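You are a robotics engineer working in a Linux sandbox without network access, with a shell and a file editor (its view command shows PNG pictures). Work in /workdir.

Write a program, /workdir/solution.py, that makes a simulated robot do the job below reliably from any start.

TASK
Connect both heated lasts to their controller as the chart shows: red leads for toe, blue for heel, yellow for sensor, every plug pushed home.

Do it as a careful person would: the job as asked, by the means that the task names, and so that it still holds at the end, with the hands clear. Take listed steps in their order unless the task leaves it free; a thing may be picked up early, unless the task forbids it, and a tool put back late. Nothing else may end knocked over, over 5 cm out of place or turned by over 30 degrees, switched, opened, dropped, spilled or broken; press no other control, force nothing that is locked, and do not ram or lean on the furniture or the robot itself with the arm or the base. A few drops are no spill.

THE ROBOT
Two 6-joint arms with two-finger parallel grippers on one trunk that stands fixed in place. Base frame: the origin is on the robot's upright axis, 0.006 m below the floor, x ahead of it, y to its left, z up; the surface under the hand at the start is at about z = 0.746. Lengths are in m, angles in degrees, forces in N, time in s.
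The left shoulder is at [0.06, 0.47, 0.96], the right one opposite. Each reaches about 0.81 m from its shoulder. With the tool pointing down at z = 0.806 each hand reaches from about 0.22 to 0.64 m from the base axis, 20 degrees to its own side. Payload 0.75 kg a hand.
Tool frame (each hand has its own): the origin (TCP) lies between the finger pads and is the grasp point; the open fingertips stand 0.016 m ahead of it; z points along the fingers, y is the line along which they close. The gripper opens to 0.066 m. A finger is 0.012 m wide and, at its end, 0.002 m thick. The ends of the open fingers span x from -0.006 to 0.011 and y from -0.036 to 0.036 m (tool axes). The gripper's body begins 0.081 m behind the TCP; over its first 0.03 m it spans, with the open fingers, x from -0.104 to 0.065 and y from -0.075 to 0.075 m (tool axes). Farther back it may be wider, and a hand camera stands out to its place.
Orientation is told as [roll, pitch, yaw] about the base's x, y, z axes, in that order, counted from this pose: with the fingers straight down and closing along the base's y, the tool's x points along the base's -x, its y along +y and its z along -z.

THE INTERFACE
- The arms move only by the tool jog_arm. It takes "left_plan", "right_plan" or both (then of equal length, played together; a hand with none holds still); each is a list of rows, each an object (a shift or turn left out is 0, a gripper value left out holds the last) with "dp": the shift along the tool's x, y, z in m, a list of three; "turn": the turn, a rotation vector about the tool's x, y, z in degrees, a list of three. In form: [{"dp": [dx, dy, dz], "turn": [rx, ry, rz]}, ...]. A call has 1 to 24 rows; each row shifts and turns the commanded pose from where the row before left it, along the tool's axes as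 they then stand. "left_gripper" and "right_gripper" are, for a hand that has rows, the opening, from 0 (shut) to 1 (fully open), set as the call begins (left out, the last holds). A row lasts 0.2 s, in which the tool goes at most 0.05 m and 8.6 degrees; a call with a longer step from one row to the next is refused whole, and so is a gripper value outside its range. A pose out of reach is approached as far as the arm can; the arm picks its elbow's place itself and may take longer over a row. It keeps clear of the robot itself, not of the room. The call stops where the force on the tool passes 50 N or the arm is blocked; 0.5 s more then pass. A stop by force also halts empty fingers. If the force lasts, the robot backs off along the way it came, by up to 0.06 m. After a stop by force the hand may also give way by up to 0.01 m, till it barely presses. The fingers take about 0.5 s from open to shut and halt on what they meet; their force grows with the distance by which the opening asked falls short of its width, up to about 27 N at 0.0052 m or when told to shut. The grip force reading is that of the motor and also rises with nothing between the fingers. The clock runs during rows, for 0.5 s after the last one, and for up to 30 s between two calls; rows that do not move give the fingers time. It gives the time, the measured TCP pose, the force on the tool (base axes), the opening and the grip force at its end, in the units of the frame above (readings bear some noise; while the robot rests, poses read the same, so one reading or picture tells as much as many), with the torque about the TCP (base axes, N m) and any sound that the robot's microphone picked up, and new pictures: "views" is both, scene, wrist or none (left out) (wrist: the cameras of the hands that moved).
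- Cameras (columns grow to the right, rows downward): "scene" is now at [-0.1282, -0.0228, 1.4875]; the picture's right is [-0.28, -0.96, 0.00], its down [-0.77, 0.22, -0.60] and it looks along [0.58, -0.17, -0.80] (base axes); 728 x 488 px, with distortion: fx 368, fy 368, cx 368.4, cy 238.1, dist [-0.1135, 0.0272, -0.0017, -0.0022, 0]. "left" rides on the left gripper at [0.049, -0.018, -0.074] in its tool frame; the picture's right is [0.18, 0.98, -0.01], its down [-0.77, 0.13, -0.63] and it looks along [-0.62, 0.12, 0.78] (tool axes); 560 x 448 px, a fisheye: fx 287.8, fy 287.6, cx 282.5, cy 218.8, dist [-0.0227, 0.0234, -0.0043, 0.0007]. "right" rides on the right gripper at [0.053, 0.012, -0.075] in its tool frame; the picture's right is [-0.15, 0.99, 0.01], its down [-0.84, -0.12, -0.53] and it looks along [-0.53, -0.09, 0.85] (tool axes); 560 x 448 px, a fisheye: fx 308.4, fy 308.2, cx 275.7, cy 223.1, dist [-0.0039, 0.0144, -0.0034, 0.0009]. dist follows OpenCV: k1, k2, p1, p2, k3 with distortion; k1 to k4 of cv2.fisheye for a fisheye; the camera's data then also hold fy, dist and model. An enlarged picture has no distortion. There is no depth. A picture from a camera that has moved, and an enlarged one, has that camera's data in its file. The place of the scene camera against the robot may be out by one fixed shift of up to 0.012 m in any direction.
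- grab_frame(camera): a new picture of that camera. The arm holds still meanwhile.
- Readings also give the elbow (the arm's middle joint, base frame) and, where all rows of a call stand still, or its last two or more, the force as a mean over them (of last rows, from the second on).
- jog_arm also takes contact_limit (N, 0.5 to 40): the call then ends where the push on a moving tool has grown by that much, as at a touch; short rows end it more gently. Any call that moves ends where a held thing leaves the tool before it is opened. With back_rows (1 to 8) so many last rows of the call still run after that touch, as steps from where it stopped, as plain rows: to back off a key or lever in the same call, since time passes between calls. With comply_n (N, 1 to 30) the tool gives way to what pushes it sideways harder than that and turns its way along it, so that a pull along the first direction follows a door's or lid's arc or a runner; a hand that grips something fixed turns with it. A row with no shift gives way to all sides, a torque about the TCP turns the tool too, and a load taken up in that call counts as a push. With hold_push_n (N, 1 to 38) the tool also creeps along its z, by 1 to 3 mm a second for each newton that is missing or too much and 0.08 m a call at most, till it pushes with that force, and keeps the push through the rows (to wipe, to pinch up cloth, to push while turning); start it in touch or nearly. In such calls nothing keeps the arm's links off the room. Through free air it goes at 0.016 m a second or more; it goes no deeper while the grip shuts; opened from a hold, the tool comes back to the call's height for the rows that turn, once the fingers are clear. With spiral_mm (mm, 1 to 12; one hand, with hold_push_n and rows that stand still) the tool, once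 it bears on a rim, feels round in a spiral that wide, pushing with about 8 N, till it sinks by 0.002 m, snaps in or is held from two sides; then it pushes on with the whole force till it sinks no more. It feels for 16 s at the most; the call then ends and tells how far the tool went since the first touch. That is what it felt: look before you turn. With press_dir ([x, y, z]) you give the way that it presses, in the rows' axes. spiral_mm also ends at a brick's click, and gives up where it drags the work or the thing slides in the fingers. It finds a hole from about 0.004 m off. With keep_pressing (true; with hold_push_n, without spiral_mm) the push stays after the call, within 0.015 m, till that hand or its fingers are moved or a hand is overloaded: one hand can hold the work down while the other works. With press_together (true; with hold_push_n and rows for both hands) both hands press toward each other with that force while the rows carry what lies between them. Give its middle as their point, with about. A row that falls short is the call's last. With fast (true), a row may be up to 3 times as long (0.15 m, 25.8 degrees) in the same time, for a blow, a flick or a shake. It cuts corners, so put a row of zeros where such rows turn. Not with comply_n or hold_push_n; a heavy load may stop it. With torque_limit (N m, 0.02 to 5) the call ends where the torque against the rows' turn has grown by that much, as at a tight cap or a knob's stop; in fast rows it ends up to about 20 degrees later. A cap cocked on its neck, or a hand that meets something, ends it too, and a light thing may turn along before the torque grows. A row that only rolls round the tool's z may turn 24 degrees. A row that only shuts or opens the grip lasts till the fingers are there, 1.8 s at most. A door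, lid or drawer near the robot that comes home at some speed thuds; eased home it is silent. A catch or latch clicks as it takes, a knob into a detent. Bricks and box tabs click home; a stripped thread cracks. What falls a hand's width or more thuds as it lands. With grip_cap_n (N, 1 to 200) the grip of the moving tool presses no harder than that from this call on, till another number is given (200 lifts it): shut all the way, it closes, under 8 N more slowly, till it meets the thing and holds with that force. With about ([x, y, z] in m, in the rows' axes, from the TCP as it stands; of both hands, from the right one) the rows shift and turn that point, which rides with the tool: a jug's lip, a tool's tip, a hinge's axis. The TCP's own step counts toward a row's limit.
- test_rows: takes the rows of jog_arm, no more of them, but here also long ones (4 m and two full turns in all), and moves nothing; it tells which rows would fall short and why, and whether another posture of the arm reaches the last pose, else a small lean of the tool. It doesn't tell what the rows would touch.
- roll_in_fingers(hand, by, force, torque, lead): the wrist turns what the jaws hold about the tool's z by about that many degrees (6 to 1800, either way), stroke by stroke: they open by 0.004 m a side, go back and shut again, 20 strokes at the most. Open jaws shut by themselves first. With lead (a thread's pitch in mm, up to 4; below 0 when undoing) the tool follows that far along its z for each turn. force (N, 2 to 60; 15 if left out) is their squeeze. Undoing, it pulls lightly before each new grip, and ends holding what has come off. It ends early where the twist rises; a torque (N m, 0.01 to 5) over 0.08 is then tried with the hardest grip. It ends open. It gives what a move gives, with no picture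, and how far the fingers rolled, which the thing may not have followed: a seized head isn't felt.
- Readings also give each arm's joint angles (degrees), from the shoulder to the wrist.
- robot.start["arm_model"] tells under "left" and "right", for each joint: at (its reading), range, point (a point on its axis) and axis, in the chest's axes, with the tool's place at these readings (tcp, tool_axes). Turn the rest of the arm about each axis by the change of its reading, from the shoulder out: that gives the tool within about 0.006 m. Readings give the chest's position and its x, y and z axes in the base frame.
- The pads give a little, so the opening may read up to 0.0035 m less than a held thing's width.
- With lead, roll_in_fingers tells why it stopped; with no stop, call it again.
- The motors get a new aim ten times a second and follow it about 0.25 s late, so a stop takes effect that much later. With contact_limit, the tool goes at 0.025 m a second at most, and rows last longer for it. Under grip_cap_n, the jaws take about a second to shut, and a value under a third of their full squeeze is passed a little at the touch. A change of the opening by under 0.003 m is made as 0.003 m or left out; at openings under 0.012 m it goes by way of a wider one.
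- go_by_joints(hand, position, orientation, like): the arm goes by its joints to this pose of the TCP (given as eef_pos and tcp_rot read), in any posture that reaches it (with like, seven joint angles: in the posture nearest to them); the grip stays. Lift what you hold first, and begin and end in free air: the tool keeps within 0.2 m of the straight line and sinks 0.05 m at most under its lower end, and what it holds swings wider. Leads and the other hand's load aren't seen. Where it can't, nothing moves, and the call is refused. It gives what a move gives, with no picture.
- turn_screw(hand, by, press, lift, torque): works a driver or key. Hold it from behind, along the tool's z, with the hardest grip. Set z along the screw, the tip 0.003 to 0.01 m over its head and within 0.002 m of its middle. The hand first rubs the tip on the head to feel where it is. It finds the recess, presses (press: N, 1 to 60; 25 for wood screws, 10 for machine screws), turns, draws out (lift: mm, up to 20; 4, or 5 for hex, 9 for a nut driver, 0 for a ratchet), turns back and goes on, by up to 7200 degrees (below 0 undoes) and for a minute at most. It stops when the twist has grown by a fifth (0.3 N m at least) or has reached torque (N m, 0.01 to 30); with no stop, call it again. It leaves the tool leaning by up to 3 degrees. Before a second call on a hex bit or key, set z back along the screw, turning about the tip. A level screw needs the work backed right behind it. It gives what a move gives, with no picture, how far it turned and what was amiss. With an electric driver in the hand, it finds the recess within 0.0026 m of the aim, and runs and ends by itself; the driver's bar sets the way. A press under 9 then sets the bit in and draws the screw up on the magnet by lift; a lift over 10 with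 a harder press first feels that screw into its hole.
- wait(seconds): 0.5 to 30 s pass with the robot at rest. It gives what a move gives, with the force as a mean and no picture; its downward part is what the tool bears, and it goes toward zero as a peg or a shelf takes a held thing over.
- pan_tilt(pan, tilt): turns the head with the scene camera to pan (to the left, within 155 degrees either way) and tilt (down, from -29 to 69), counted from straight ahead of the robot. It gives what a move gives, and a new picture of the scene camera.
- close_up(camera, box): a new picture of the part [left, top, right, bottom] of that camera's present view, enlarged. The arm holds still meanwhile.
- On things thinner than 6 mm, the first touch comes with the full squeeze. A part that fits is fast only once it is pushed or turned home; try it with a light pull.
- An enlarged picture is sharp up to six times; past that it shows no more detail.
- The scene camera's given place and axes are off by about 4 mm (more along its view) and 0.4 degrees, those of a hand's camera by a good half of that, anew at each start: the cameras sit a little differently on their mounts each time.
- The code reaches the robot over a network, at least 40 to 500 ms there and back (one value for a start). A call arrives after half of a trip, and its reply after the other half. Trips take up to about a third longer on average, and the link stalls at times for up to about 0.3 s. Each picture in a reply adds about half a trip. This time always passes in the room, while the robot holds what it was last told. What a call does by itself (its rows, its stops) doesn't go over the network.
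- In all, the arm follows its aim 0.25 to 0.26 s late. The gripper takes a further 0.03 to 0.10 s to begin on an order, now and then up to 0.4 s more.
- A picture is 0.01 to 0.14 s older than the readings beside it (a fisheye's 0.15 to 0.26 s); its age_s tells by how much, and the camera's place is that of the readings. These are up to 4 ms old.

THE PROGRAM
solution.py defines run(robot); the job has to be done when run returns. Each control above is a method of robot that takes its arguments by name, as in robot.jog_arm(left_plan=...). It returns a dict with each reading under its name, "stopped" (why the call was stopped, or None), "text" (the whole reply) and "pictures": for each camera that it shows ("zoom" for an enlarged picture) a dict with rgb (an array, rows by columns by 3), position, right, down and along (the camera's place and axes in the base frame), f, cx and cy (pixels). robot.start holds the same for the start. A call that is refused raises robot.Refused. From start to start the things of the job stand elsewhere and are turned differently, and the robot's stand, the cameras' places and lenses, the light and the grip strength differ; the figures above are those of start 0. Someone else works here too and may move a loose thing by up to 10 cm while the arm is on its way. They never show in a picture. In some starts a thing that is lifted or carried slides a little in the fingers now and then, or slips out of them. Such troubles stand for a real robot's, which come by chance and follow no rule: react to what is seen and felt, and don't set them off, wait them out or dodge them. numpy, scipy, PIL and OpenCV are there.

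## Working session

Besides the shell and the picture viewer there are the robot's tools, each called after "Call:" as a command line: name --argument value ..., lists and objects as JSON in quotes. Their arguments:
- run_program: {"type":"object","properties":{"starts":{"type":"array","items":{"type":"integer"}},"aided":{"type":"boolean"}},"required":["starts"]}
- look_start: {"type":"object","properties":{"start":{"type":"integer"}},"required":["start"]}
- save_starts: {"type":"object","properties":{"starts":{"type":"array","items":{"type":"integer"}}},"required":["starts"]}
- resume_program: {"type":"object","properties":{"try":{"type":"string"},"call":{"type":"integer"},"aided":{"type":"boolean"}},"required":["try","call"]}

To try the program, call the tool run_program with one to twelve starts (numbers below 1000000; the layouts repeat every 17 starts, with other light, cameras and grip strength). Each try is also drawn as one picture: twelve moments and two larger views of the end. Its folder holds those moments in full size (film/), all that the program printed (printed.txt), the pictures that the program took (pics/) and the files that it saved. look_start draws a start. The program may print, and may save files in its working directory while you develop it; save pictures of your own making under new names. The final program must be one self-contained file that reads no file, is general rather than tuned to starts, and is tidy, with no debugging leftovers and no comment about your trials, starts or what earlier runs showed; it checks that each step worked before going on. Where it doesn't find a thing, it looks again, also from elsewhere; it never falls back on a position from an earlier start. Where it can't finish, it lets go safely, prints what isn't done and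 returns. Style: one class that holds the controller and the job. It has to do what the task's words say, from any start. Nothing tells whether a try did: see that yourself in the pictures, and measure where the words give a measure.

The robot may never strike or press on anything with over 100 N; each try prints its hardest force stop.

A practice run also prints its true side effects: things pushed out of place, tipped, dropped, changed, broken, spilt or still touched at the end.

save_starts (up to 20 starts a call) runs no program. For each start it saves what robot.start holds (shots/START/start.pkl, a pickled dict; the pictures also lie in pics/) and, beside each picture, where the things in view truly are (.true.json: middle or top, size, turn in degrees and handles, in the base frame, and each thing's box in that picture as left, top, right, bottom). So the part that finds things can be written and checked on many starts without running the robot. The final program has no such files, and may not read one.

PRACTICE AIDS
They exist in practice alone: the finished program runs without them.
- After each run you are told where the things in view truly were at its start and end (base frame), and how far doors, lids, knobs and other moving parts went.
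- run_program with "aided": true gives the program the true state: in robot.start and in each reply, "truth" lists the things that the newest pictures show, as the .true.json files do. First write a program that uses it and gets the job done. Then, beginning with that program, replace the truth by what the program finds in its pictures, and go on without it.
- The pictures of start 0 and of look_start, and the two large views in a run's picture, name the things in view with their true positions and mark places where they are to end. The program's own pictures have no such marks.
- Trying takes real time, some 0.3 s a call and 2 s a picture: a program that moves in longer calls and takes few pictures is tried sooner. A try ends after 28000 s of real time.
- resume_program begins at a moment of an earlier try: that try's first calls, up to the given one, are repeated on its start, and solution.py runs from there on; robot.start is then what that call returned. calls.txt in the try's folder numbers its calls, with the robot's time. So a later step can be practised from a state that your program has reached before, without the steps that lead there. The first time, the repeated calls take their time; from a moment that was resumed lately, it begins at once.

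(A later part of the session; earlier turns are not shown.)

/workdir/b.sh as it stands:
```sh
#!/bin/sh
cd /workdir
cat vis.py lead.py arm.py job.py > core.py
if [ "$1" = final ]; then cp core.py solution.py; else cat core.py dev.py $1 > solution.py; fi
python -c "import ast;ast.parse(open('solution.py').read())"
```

```bash
cd /workdir; sed -n 420,940p job.py
```

```text
        return list(grasps.values())

    def astray(self, point, socket):
        """The cost of leaving a plug far from its socket or among the other last's leads."""
        y, goal = apply(inverse(self.panel), point)[1], self.row[socket]
        return 8 * max(abs(y - goal) - 0.08, 0) + 20 * max(-y * np.sign(goal), 0)

    def overboard(self, course, shift, socket):
        """The cost of moving a free lead's end by so much that its stiff cable may push the other off the bench."""
        before, after = (np.maximum([BENCH_FRONT + 0.03 - x, -y - BENCH_SIDE], 0)
                         for x, y, _ in apply(inverse(self.panel), [course[-1], course[-1] + shift]))
        return 0 if partner(socket) in self.filled else 60 * np.maximum(after - before, 0).sum()

    def free_spots(self, near, things):
        """Places on the bench round a point, each with the cost of what lies there."""
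        middle = apply(inverse(self.panel), near)[1]
        for x, y in itertools.product((-0.09, -0.125, -0.16, -0.2), middle + np.arange(-0.24, 0.25, 0.04)):
            spot = apply(self.panel, [x, y, (BODY[2] - SOCKET_HEIGHT) * self.scale])
            if abs(y) < BENCH_SIDE - 0.06:
                gaps = np.linalg.norm(things[:, :2] - spot[:2], axis=1)
                yield spot, np.max(things[:, 3] * (2 - gaps / 0.02), initial=0) + 4 * np.linalg.norm(spot - near)

    def plan_transfer(self, handle, grasps, places, best):
        """The cheapest of these grasps and places, unless the best plan so far is cheaper."""
        for (first, hand, grasp, unrolled), (second, place) in itertools.product(grasps, places):
            if first + second < best.cost:
                swing = self.joints_for(hand, place @ unrolled) - self.joints_for(hand, handle @ grasp)
                cost = first + second + self.posture_cost(hand, place @ unrolled) + 0.3 * swing[5] ** 2
                if cost < best.cost:
                    best = SimpleNamespace(cost=cost, hand=hand, handle=handle, grasp=grasp, place=place)
        return best

    def plan_shift(self, plug, course, socket, things):
        """A grasp and a free place from which an awkwardly lying plug can then be taken properly."""
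        places = []
        for (spot, cost), veer in itertools.product(self.free_spots(plug[:3, 3], things), (0, -0.8, 0.8)):
            outward, span = spot - course[len(course) // 2], np.linalg.norm(spot - course[-1])
            place = pose(spot, turn(2, np.arctan2(outward[1], outward[0]) + veer))
            if partner(socket) not in self.filled or span < CABLE - 0.03:
                cost += (1.5 + 0.5 * abs(veer) + 10 * max(0.17 - span, 0) + self.astray(spot, socket)
                         + self.overboard(course, spot - plug[:3, 3], socket))
                places.append((cost + self.plan_direct(place, socket, things, [(0, 0.0015)]).cost, place))
        grasps = self.any_grasps(plug, things, (0, -12, 12, -22, 22, -32, 32), (0.001, 0.0055))
        return self.plan_transfer(plug, grasps, places, SimpleNamespace(cost=np.inf))

    def plan_drag(self, plug, course, shown, socket, things):
        """A grasp of the cable and a place to pull it to, for a plug that cannot be taken where it lies."""
        best = SimpleNamespace(cost=np.inf)
        things = things[cdist(things[:, :3], course).min(1) > 1e-6]
        flat = np.flatnonzero(shown & (course[:, 2] < self.bench + 0.007))
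        snags = (cdist(course[:, :2], things[:, :2]).min(1, initial=1) < 0.005) & (partner(socket) in self.filled)
        for n in flat[(flat >= 5) & (flat < len(course) - 12)][:36:5]:
            ahead, tail = course[n - 3] - course[n + 3], np.linalg.norm(plug[:3, 3] - course[n])
            handle = pose([*course[n, :2], self.bench + BODY[2] * self.scale], turn(2, np.arctan2(ahead[1], ahead[0])))
            grasps, places = self.any_grasps(handle, things, [0], [-0.001]), []
            for spot, cost in self.free_spots(course[n], things) if grasps else ():
                trail = plug[:3, 3] - spot
                slack = (len(course) - n) * TRACE_STEP - np.linalg.norm(spot - course[-1])
                if np.linalg.norm(trail) > tail + 0.035 and (partner(socket) not in self.filled or slack > 0.025):
                    place = pose(spot, turn(2, np.arctan2(trail[1], trail[0])))
                    dragged = place @ pose([tail, 0, 0])
                    cost += (2.5 + self.repeats("drag", handle) + 8 * tail + self.astray(dragged[:3, 3], socket)
                             + 15 * abs((inverse(self.panel) @ dragged)[0, 3] + 0.13) + 3 * snags[n:-12].any()
                             + self.overboard(course, spot - course[n], socket))
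                    if cost < best.cost:
                        then = self.plan_direct(dragged, socket, things, [(0, 0.0015)])
                        places.append((cost + min(then.cost, 4) / 2, place))
            best = self.plan_transfer(handle, grasps, places, best)
        return best

    def plan_regrip(self, socket):
        """A grasp of a plug that is in its socket."""
        out, plans = self.filled.pop(socket), []
        plug = self.socket_pose(socket) @ pose([-out, 0, 0], turn(0, self.rolls[socket]))
        for hand, lean in itertools.product(HANDS, (20, 25, 30, 35, 40, 44)):
            grasp = grip_pose(np.radians(lean), 0, 0.0015, self.scale)
            cost = (min(self.posture_cost(hand, plug @ grasp, give=0.003), 8) + ((lean - 32) / 20) ** 2
                    + np.linalg.norm(plug[:3, 3] - self.arms[hand].shoulder) + self.tries("press", socket, [hand]) / 5)
            plans.append(SimpleNamespace(cost=cost, hand=hand, handle=plug, grasp=grasp, kind="press", socket=socket))
        self.filled[socket] = out
        return min(plans, key=lambda plan: plan.cost)

    def trailing_ways(self, step, socket, things):
        """Ways of the tool that lift a held lead and trail it down toward a socket, each with its cost."""
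        near = [-0.19, self.row[socket] + 0.27 * np.sign(socket - partner(socket)), 0]
        for (spot, cost), share in itertools.product(self.free_spots(apply(self.panel, near), things), (0.8, 0.4, 0)):
            x, y, z = apply(inverse(self.panel), spot)
            dx, dy = -0.14 - x, self.row[socket] - y
            way = [self.panel @ pose([x + t * dx, y + t * dy, z + height], turn(2, share * np.arctan2(dy, dx)))
                   @ step.grasp for t, height in ((0.5, 0.17), (0.2, CABLE + 0.05), (0.6, 0.25), (0.95, 0.11))]
            cost += 20 * np.hypot(x - near[0], y - near[1]) + 5 * (0.8 - share)
            yield (cost + sum(self.posture_cost(step.hand, tool) for tool in way)) / 3, way

    def plan_lift(self, socket, things):
        """A grasp of a begun lead's first plug, and a way that lifts the lead and ends at one of its two sockets."""
        first = partner(socket)
        if first not in self.filled or self.tries("lift", first) + self.tries("lift", socket) >= MOST_LIFTS:
            return SimpleNamespace(cost=np.inf)
        step = self.plan_regrip(first)
        goals = {first: 0, socket: self.best_roll(step.hand, socket, inverse(step.grasp))[0] / 3}
        cost, step.way, step.socket = min(((cost + extra, way, goal) for goal, extra in goals.items()
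                                           for cost, way in self.trailing_ways(step, goal, things)),
                                          key=lambda option: option[0])
        step.cost += cost + max(10 - 2.5 * self.tries("drag", socket), 4) + self.repeats("lift", step.handle)
        step.source = first
        return step

    def sockets_for(self, lead, leads):
        """Each loose end of a lead with the socket that the chart gives it."""
        def left_of(item):
            return apply(inverse(self.panel), item)[..., 1].mean()

        loose = sorted((end for end in lead.ends if end.socket is None), key=lambda end: -left_of(end.plug[:3, 3]))
        filled = [end.socket for end in lead.ends if end.socket is not None]
        if filled:
            return [(end, partner(filled[0])) for end in loose if partner(filled[0]) not in self.filled]
        k = COLOURS.index(lead.colour)
        free = [(n, n + 3) for n in (k, k + 6) if not {n, n + 3} & set(self.filled)]
        others = [left_of(other.course) for other in leads if other.colour == lead.colour and other is not lead]
        return list(zip(loose, free[0 if left_of(lead.course) > np.mean(others or [0]) else -1])) if free else []

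    def waiting_ends(self, leads):
        """The loose ends with their sockets, each with a delay for moving it and a further one for plugging it in.

        A begun lead comes first, then the one nearest the sockets. A socket waits while another
        plug lies under it, since that plug could no longer be reached. A lead's far end waits
        while its near end lies close to the sockets, since the cable would push that one closer.
        """
        places = [(end, apply(inverse(self.panel), end.plug[:3, 3]))
                  for lead in leads for end in lead.ends if end.socket is None and end.seen]
        under = [(end, y) for end, (x, y, _) in places if x > -0.07]
        for lead in leads:
            depths = np.minimum(-apply(inverse(self.panel), lead.course)[:, 0], 0.15)
            nearest = min(0.15, *(-apply(inverse(self.panel), end.plug[:3, 3])[0] for end in lead.ends))
            begun = any(end.socket is not None for end in lead.ends)
            close = [end for end in lead.ends if any(other is end for other, _ in under)]
            for end, socket in self.sockets_for(lead, leads):
                delay = 50 * (nearest + depths.mean()) + 0.7 * (3 <= socket < 9) + 4 * (not lead.ends[1].seen)
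                delay = (-6 if begun else delay) + 1.5 * self.attempts[socket]
                wait = 24 * any(other is not end and abs(y - self.row[socket]) < 0.07 for other, y in under)
                if not any(other is end for other in close):
                    delay, wait = delay + max(wait, 8 * len(close)), 0
                if self.attempts[socket] < MOST_ATTEMPTS:
                    yield delay, wait, lead, end, socket

    def choose(self, leads):
        """The next step: press a plug that is not home, else the cheapest move of a loose end."""
        for socket in set(self.filled) - self.home:
            if self.tries("press", socket) < MOST_PRESSES:
                return self.plan_regrip(socket)
        best, least = None, np.inf
        for delay, wait, lead, end, socket in sorted(self.waiting_ends(leads), key=lambda option: option[0]):
            things = np.concatenate([self.clutter] + [lead_points(other, end) for other in leads])
            order = slice(None, None, 1 if end is lead.ends[0] else -1)
            course, shown = lead.course[order], lead.shown[order]
            planners = (("direct", 0, lambda: self.plan_direct(end.plug, socket, things)),
                        ("shift", 2.5, lambda: self.plan_shift(end.plug, course, socket, things)),
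                        ("drag", 4, lambda: self.plan_drag(end.plug, course, shown, socket, things)),
                        ("lift", 4, lambda: self.plan_lift(socket, things)))
            for kind, floor, planner in planners if end.seen else planners[2:]:
                handicap = delay + wait * (kind == "direct") + self.repeats(kind, end.plug)
                if handicap + floor < least:
                    step = planner()
                    if handicap + step.cost < least:
                        step.kind, step.socket = kind, step.socket if kind == "lift" else socket
                        best, least = step, handicap + step.cost
        return best

    # ------------------------------------------------------------ handling the leads

    def sight_plug(self, step, plug, reach):
        """Measures a plug anew with the hand's camera."""
        camera, colour = self.camera(step.hand), COLOURS[step.socket % 3]
        pic = self.look_at(step.hand, apply(inverse(self.tool(step.hand)), plug[:3, 3]))
        best, most = None, 0.4
        for yaw, roll in np.radians([(0, 0), (-18, 0), (18, 0), (0, -30), (0, 30)]):
            guess = inverse(camera) @ plug @ pose(axes=turn(2, yaw) @ turn(0, roll))
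            guess = seek_plug(pic, colour, guess, self.scale, reach)
            found, share = fit_plug(pic, colour, guess, self.scale, [0.006, 0.006, 0.006, 0.25, 0.1, 0.12])
            if share > most:
                best, most = camera @ found, share
            if most > 0.75:
                break
        if best is None:
            raise RuntimeError("the plug is not where it was")
        return best

    def sight_held(self, step):
        """Measures how the plug sits in the fingers; gives the picture and what plug and finger hide in it."""
        hand, colour = step.hand, COLOURS[step.socket % 3]
        arm, mount, opening = self.arms[hand], self.mount(hand), self.state[f"{hand}_opening"]
        if not self.holds_plug(hand):
            raise RuntimeError("the plug is not in the fingers")
        pic = self.look_at(hand, arm.held[:3, 3])
        finger = near_finger(pic, mount, opening + PAD_GIVE)
        hidden = mask(pic, [finger], 8)
        best, most = None, 0.4
        for pitch, reach in ((0, 0), (0, 0.012), (-0.25, 0.012), (0.25, 0.012), (-0.5, 0.012), (0.5, 0.012)):
            guess = inverse(mount) @ arm.held @ pose(axes=turn(1, pitch))
            if reach:
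                guess = seek_plug(pic, colour, guess, self.scale, reach)
            guess = inverse(mount) @ squared(mount @ guess)[0] @ pose(axes=turn(0, arm.cant))
            found, share = fit_plug(pic, colour, guess, self.scale, [0.005, 0.0007, 0.005, 0.05, 0.1, 0.012], hidden)
            if share > most:
                best, most = mount @ found, share + 0.02
            if most > 0.8:
                break
        if best is None:
            raise RuntimeError("the plug is not seen in the fingers")
        arm.cant = squared(best)[1]
        arm.held = best @ pose(axes=turn(0, -arm.cant))
        outlines = [pixels for _, pixels in plug_outlines(pic, inverse(mount) @ best, self.scale)]
        return pic, mask(pic, [finger, *outlines], 5)

    def sight_socket(self, step, mouth, near):
        """Measures the held plug and the socket's mouth in one picture."""
        pic, hidden = self.sight_held(step)
        middle = [0, self.row[step.socket], 0]
        camera = pose(middle) @ inverse(mouth) @ self.camera(step.hand)
        if not near:
            camera = seek_rings(pic, camera, self.row, self.scale, 0.008, hidden)
        sigma = [0.00005 if near else 0.0005, 0.003, 0.003, 0.001, 0.001, 0.001]
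        camera, shares = fit_rings(pic, camera, self.row, self.scale, middle, sigma, hidden=hidden)
        return self.camera(step.hand) @ inverse(camera) @ pose(middle) if shares[step.socket] > 0.15 else mouth

    def close_on(self, hand, plug):
        """Shuts the fingers and checks by their opening that they hold the plug and nothing else."""
        arm = self.arms[hand]
        arm.held, cant = squared(inverse(self.tool(hand)) @ plug)
        self.grip(hand, 0)
        extra = self.state[f"{hand}_opening"] + PAD_GIVE - 2 * BODY[1] * self.scale
        on_edges = 2 * (BODY[1] - BODY_ROUND) * (abs(np.cos(cant)) + abs(np.sin(cant)) - 1)
        arm.cant = cant if extra > max(on_edges / 2, 0.0007) else 0
        if not -0.002 < extra < on_edges + 0.0018:
            raise RuntimeError("the fingers did not close on the plug's sides")

    def take_plug(self, step):
        """Homes in on a lying plug, takes it by its sides and lifts it."""
        hand, plug, leeway = step.hand, step.handle, 0

        def over(height):
            """The tool above the grasp, turned from the plug's lie toward the planned one by up to leeway."""
            dip = np.clip(-np.arcsin(plug[2, 0]), 0, 0.4)
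            lying = levelled(plug) @ pose(axes=turn(1, dip * (dip > 0.08)))
            skew = np.clip(untwist(inverse(lying) @ step.handle), -leeway, leeway) * [0, 0, 0, 1, 1, 1]
            tool = lying @ twist(skew) @ step.grasp
            return pose(height * way_up(tool)) @ tool

        def aside():
            return abs(apply(inverse(self.tool(hand)), over(0)[:3, 3])[1])

        self.travel(hand, over(0.04), OPENING)
        plug = self.sight_plug(step, plug, 0.018)
        while not np.isfinite(self.posture_cost(hand, over(0.002), give=0.004)):
            leeway += 0.05
            if leeway > MOST_SKEW:
                raise RuntimeError("the plug lies out of reach")
        self.move(hand, over(0.015))
        plug = self.sight_plug(step, plug, 0.008)
        if aside() > 0.003:
            self.move(hand, over(0.013))
        self.move(hand, over(0), learn=False)
        if aside() > 0.0025 or np.linalg.norm((over(0) - self.tool(hand))[:3, 3]) > 0.0035:
            self.move(hand, over(0), learn=False)
        self.close_on(hand, plug)
        self.move(hand, pose(-0.008 * plug[:3, 0]) @ over(0.04), learn=False)
        self.sight_held(step)

    def take_cable(self, step):
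        """Pinches a cable, which may lie on the bench or stand in a loop above it, and lifts it."""
        hand, middle, tool = step.hand, step.handle[:3, 3], step.handle @ step.grasp
        self.travel(hand, pose([0, 0, 0.055]) @ tool, OPENING)
        pic = self.look_at(hand, apply(inverse(self.tool(hand)), middle), 0.45)
        shift = seek_cable(pic, COLOURS[step.socket % 3], self.camera(hand), step.handle,
                           np.array(self.lenses["scene"]["position"]))
        if shift is None or not np.isfinite(self.posture_cost(hand, pose(shift) @ tool, give=0.006)):
            raise RuntimeError("the cable is not where it was")
        pinch = pose([*shift[:2], max(shift[2] - 0.008, -0.0015)]) @ tool
        self.follow(hand, [pose([0, 0, 0.02]) @ pinch, pinch], 0.4, learn=False)
        self.arms[hand].held = inverse(step.grasp)
        self.grip(hand, 0)
        if not SHUT < self.state[f"{hand}_opening"] < 3 * CABLE_RADIUS:
            raise RuntimeError("the fingers did not close on the cable")
        self.move(hand, pose([*shift[:2], 0.035]) @ tool, learn=False)

    def anchor(self, socket):
        """Where the cable for this socket is held by its other plug, if that is in."""
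        return apply(self.socket_pose(partner(socket)), [-0.03, 0, 0]) if partner(socket) in self.filled else None

    def put_down(self, step, place):
        """Lays what the hand holds on the bench and lets go."""
        tool = place @ inverse(self.arms[step.hand].held)
        tool = pose([0, 0, max(self.bench + 0.002 - apply(tool, hand_points(OPENING))[:, 2].min(), 0.001)]) @ tool
        self.travel(step.hand, pose([0, 0, 0.035]) @ tool, anchor=self.anchor(step.socket))
        self.move(step.hand, tool, learn=False)
        self.let_go(step.hand)

    def let_go(self, hand):
        """Opens the fingers a little and draws them back and up."""
        self.grip(hand, OPENING)
        self.arms[hand].held = None
        tool = self.tool(hand)
        self.follow(hand, [pose(length * way_out(tool)) @ tool for length in (0.02, 0.04, 0.06)], 0.4, learn=False)

    def plug_in(self, step):
        """Brings the held plug's pin to its socket by sight and pushes it in.

        The soft arm gives downward and away from its shoulder as the pin touches, so the aim
        allows for that; after a miss it moves away from where the pin stood.
        """
        hand, socket, arm = step.hand, step.socket, self.arms[step.hand]
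        cost, roll = self.best_roll(hand, socket, arm.held, give=0.003)
        if not np.isfinite(cost):
            raise RuntimeError("the plug sits badly in the fingers")
        pin = PIN[COLOURS[socket % 3]] * self.scale
        tip = pose([BODY[0] * self.scale + pin, 0, 0])
        mouth = self.panel @ pose([0, self.row[socket], 0])
        allowance = np.array([0, 0.0004 * np.sign(arm.shoulder[1]), 0.0005])

        def before(gap):
            return mouth @ pose(allowance - [gap, 0, 0], turn(0, roll)) @ inverse(arm.held @ tip)

        def offset():
            return (inverse(mouth) @ self.tool(hand) @ arm.held @ tip)[:3, 3]

        def futile():
            """Whether the pin stands on the socket's rim or the fingers have slid along the plug."""
            return not 0.0012 < offset()[0] < pin + 0.0045

        def lookout():
            return before(0.03) @ pose([0, 0.5 * self.mount(hand)[1, 3], 0])

        self.travel(hand, lookout(), anchor=self.anchor(socket))
        for _ in range(6):
            mouth = self.sight_socket(step, mouth, near=False)
            for gap in (0.02, 0.013):
                self.move(hand, before(gap))
            mouth = self.sight_socket(step, mouth, near=True)
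            for gap in (0.008, 0.003):
                self.move(hand, before(gap))
            aside = np.linalg.norm((offset() - allowance)[1:])
            if aside > 0.01:
                raise RuntimeError("the hand is held back")
            if aside < 0.002:
                self.move(hand, before(-0.004), learn=False)
                if self.push_home(step, before(0)[:3, :3], futile) or offset()[0] > 0.0045:
                    self.filled[socket], self.rolls[socket] = 0.0, roll
                    self.let_go(hand)
                    return
                allowance = np.clip(allowance - 0.0004 * unit(offset() * [0, 1, 1]), -0.0012, 0.0012)
            self.move(hand, pose(-0.015 * mouth[:3, 0]) @ self.tool(hand), learn=False)
            self.move(hand, lookout(), learn=False)
        raise RuntimeError("the pin did not go in")

    def regrip(self, step):
        """Grips a plug that is in its socket."""
        hand, plug = step.hand, step.handle

        def behind(length):
            tool = pose(plug[:3, 3], step.handle[:3, :3]) @ step.grasp
            return pose(length * way_out(tool)) @ tool

        self.travel(hand, behind(0.05), OPENING)
        self.move(hand, behind(0.025))
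        plug = self.sight_plug(step, plug, 0.006)
        for length in (0.012, 0):
            self.move(hand, behind(length))
        try:
            self.close_on(hand, plug)
        except self.setbacks:
            self.let_go(hand)
            raise

    def press_in(self, step):
        """Pushes home a plug that is only partly in its socket."""
        self.regrip(step)
        tool = self.tool(step.hand)
        self.push_home(step, (step.handle @ step.grasp)[:3, :3],
                       lambda: not -0.004 < (self.tool(step.hand) - tool)[:3, 3] @ self.panel[:3, 0] < 0.014)
        self.filled[step.socket] = 0.0
        self.let_go(step.hand)

    def lift_lead(self, step):
        """Pulls a plug out again and lifts its lead clear of whatever the loose end lies under."""
        hand, arm, inward = step.hand, self.arms[step.hand], self.panel[:3, 0]
        self.regrip(step)
        out = self.tool(hand)[:3, 3] @ inward - 0.016
        with contextlib.suppress(*self.setbacks):
            for force in range(5, 30, 3):
                if self.tool(hand)[:3, 3] @ inward > out:
                    self.push(hand, -force * inward, arm.held[:3, 3], (step.handle @ step.grasp)[:3, :3])
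            self.relax(hand)
        if self.tool(hand)[:3, 3] @ inward > out or not self.holds_plug(hand):
            self.let_go(hand)
            raise RuntimeError("the plug did not come out")
        self.sounds["pop"] -= step.source in self.home
        self.home.discard(step.source)
        del self.filled[step.source]
        for tool in step.way:
            self.travel(hand, tool)

    def push_home(self, step, axes, futile):
        """Pushes harder step by step, at last with a wiggle, until the plug is heard to snap in.

        Once the arm has been stopped at some force, the pushes stay below that.
        """
        hand, most = step.hand, np.inf
        self.sounds["snap"] = 0
        ramp = [(force, 0, 0) for force in (6, 11, 15, 19, 23)]
        wiggle = [(force, *rock) for force in (21, 26, 32) for rock in ((0, 2), (0, -2), (2, 0), (-2, 0), (0, 0))]
        for force, pitch, yaw in ramp + wiggle:
            rocked = turn(1, np.radians(pitch)) @ turn(2, np.radians(yaw)) @ axes
            try:
                self.push(hand, min(force, most) * self.panel[:3, 0], self.arms[hand].held[:3, 3], rocked)
            except self.setbacks:
                most = min(force, most) - 3
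            if self.sounds["snap"] or futile() or not self.holds_plug(hand) or most < 15:
                break
        with contextlib.suppress(*self.setbacks):
            self.relax(hand)
        if self.sounds["snap"]:
            self.home.add(step.socket)
        return step.socket in self.home

    # ------------------------------------------------------------ the whole job

    def recover(self, step):
        """After a setback, lays down what the hand still holds."""
        hand, arm = step.hand, self.arms[step.hand]
        if arm.held is None or self.state[f"{hand}_opening"] < SHUT:
            return
        plug = self.tool(hand) @ arm.held
        x, _, z = apply(inverse(self.panel), plug[:3, 3])
        if plug[2, 3] > self.bench + 0.02:
            if x > -0.045:
                self.move(hand, pose(-0.03 * self.panel[:3, 0]) @ self.tool(hand), learn=False)
            shift = [min(-0.1 - x, 0), 0, (BODY[2] - SOCKET_HEIGHT) * self.scale - z]
            self.put_down(step, pose(self.panel[:3, :3] @ shift) @ levelled(plug))

    def shed(self, hand):
        """Shuts and opens the raised fingers until they shut on nothing, since a cable may cling to one."""
        roomy = self.clearance(apply(self.tool(hand), hand_points(FULL_OPENING))) > 0.003
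        for _ in range(10):
            with contextlib.suppress(*self.setbacks):
                self.grip(hand, 0)
                empty = self.state[f"{hand}_opening"] < SHUT
                self.grip(hand, FULL_OPENING if roomy and not empty else OPENING)
                if empty:
                    return

    def withdraw(self, hand, from_cable=False):
        """Lets go and parks the hand; if it is stopped on the way, it frees its fingers and rises a little."""
        for attempt in range(4):
            with contextlib.suppress(*self.setbacks):
                if attempt:
                    self.shed(hand)
                if self.arms[hand].held is not None or attempt:
                    self.let_go(hand)
                if from_cable:
                    self.shed(hand)
                return self.park(hand)
        raise RuntimeError(f"the {hand} hand could not be drawn clear")

    def carry_out(self, step):
        """Takes one step and leaves the hand empty and parked, whether the step worked or not."""
        self.attempts[step.socket] += 1
        self.tried.append(step)
        try:
            if step.kind == "press":
                self.press_in(step)
            elif step.kind in ("direct", "lift"):
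                (self.take_plug if step.kind == "direct" else self.lift_lead)(step)
                self.plug_in(step)
            else:
                (self.take_plug if step.kind == "shift" else self.take_cable)(step)
                self.put_down(step, step.place)
        except self.setbacks:
            with contextlib.suppress(*self.setbacks):
                self.recover(step)
        self.withdraw(step.hand, from_cable=step.kind == "drag")

    def prepare(self):
        for hand in HANDS:
            self.park(hand)
        self.find_panel()
        for hand in HANDS:
            self.calibrate(hand)

    def connect(self):
        """Looks, takes one step and looks again, until every plug is home or no step is left."""
        thorough = False
        while True:
            leads = self.survey(thorough)
            step = self.choose(leads)
            if len(self.home) == 12 or (step is None and thorough):
                return
            if step is not None:
                self.carry_out(step)
            thorough = step is None or step.kind == "drag"

    def work(self):
        """Does the job and prints how far it got."""
        try:
            self.prepare()
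            self.connect()
        except self.setbacks as trouble:
            print(f"Stopped: {trouble}.")
        for socket in sorted(set(range(12)) - self.home):
            fault = "is not pushed home" if socket in self.filled else "is not in"
            print(f"Not done: the {COLOURS[socket % 3]} plug for the {GROUPS[socket // 3]} {fault}.")
        if len(self.home) == 12:
            print("All twelve plugs are home.")


def run(robot):
    Wiring(robot).work()
```

```bash
cd /workdir; ./b.sh final; diff core.py v/core_v28.py && echo same; awk 'length>120' solution.py | wc -l; wc -l solution.py; grep -n "open(\|pickle\|import \|truth\|print(" solution.py; sed -n 1,120p solution.py
```

```text
same
0
1748 solution.py
11:import collections
12:import contextlib
13:import functools
14:import itertools
15:from types import SimpleNamespace
17:import cv2
18:import numpy as np
19:from scipy import ndimage
20:from scipy.spatial.distance import cdist
21:from scipy.spatial.transform import Rotation
1739:            print(f"Stopped: {trouble}.")
1742:            print(f"Not done: the {COLOURS[socket % 3]} plug for the {GROUPS[socket // 3]} {fault}.")
1744:            print("All twelve plugs are home.")
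"""Connects two heated lasts to their controller with six colour-coded leads.

The head camera finds the row of sockets and follows each cable from plug to plug. Each hand first
learns on the sockets how its readings are off. Then, one plug at a time and with a new look before
each step, a hand homes in on the plug, measures how it sits in the fingers, guides its pin to the
socket by sight and pushes until it is heard to snap in. A plug that lies awkwardly is first laid
down elsewhere, drawn out by its cable, or lifted clear by the lead's other plug.

Poses are 4 x 4 matrices; lengths are in metres.
"""
import collections
import contextlib
import functools
import itertools
from types import SimpleNamespace

import cv2
import numpy as np
from scipy import ndimage
from scipy.spatial.distance import cdist
from scipy.spatial.transform import Rotation

# The sockets are numbered from left to right: four groups, each with toe, heel and sensor.
COLOURS = ("red", "blue", "yellow")
GROUPS = ("left last", "controller's left side", "controller's right side", "right last")

# Nominal sizes of the equipment; those of sockets and plugs are multiplied by one measured scale.
PITCH = 0.046
SOCKET_HEIGHT = 0.040
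RING_OUTER, RING_INNER = 0.0125, 0.00725
UNIT_SPACING = 0.29
BODY = np.array([0.0135, 0.007, 0.007])
BODY_ROUND = 0.0025
BOOT_LENGTH, BOOT_WIDE, BOOT_NARROW = 0.009, 0.0046, 0.00325
PIN = {"red": 0.0093, "blue": 0.0093, "yellow": 0.0135}
CABLE, CABLE_RADIUS = 0.305, 0.0023
TRACE_STEP = 0.004

# The arms and hands.
HANDS = ("left", "right")
UPPER_ARM = np.array([0.05955, 0, 0.3])
FOREARM, HAND, FINGERTIP, FULL_OPENING, PAD_GIVE = 0.3, 0.1998, 0.016, 0.066, 0.0006
FINGER_EDGE = ((0.011, 0.0007, 0.01), (-0.003, 0.0028, -0.037))
FINGER_POINTS = 36
PALM = np.array([[[-0.034, -0.075, -0.11], [0.034, 0.075, -0.086]], [[0.03, -0.028, -0.09], [0.066, 0.028, -0.066]]])
FINGERS_DOWN = np.diag([-1.0, 1, -1])
MOST_LEAN = np.radians(69.5)

# How the joints trail their aims: N m a radian, sag a metre of lever, friction, and the waist's limit.
STIFFNESS = np.array([75, 220, 200, 60, 37, 10.4])
SAG = np.radians([0, 2.3, 1.4, 3.5, 4, 0])
STICTION = np.radians([0.25, 0.76, 0.45, 0, 0, 0])
MOST_LAG = np.radians(6.9)

# How far off the shoulder's place, the joints' zeros, their sag and the camera's mount may be.
ERROR_WIDTHS = np.r_[[0.01] * 3, np.radians([1.5, 1.5, 1.5, 3, 3, 3, 1, 1.5, 1.5, 4, 4, 1]), [0.002] * 3, [0.004] * 3]

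# How the hands work.
PARKED = {"left": (0.3, 0.5, 1.06), "right": (0.3, -0.5, 1.06)}
OPENING, SHUT = 0.026, 0.001
MOST_SKEW = np.radians(12)
MOST_ATTEMPTS, MOST_PRESSES, MOST_LIFTS = 18, 7, 3

# What the hands keep clear of: the robot's own deck (base frame) and the equipment (panel frame).
DECK = np.array([[[-1, -1, 0], [0.182, 1, 0.835]]])
UNITS = np.array([[[0, -0.158, -1], [0.13, 0.158, 0.085]],
                  [[0, -0.425, -1], [0.11, 0.425, 0.057]],
                  [[0.01, 0.17, -1], [0.1, 0.425, 0.15]],
                  [[0.01, -0.425, -1], [0.1, -0.17, 0.15]],
                  [[0.13, -0.23, -1], [0.4, 1, 0.4]]])
PLUGGED = np.array([[-0.042, -0.006, -0.006], [0, 0.006, 0.006]])
BENCH_FRONT, BENCH_SIDE = -0.28, 0.47
DECK_SHADOW = 0.24


# ---------------------------------------------------------------- geometry

def unit(v):
    v = np.asarray(v, float)
    return v / np.maximum(np.linalg.norm(v, axis=-1, keepdims=True), 1e-12)


def turn(axis, angle):
    """Rotation matrix about a coordinate axis (0, 1, 2); the angle is in radians."""
    c, s = np.cos(angle), np.sin(angle)
    i, j = (axis + 1) % 3, (axis + 2) % 3
    m = np.eye(3)
    m[i, i], m[i, j], m[j, i], m[j, j] = c, -s, s, c
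    return m


def pose(position=(0, 0, 0), axes=None):
    m = np.eye(4)
    m[:3, 3] = position
    if axes is not None:
        m[:3, :3] = axes
    return m


def inverse(m):
    return pose(-m[:3, :3].T @ m[:3, 3], m[:3, :3].T)


def apply(m, points):
    return np.asarray(points, float) @ m[:3, :3].T + m[:3, 3]


def twist(x):
    """The pose of a shift and a rotation vector."""
    return pose(x[:3], cv2.Rodrigues(np.asarray(x[3:6], float))[0])


def untwist(m):
    return np.r_[m[:3, 3], Rotation.from_matrix(m[:3, :3]).as_rotvec()]


def levelled(m):
    """A pose with its heading kept and its tilt taken out."""
    return pose(m[:3, 3], turn(2, np.arctan2(m[1, 0], m[0, 0])))
```

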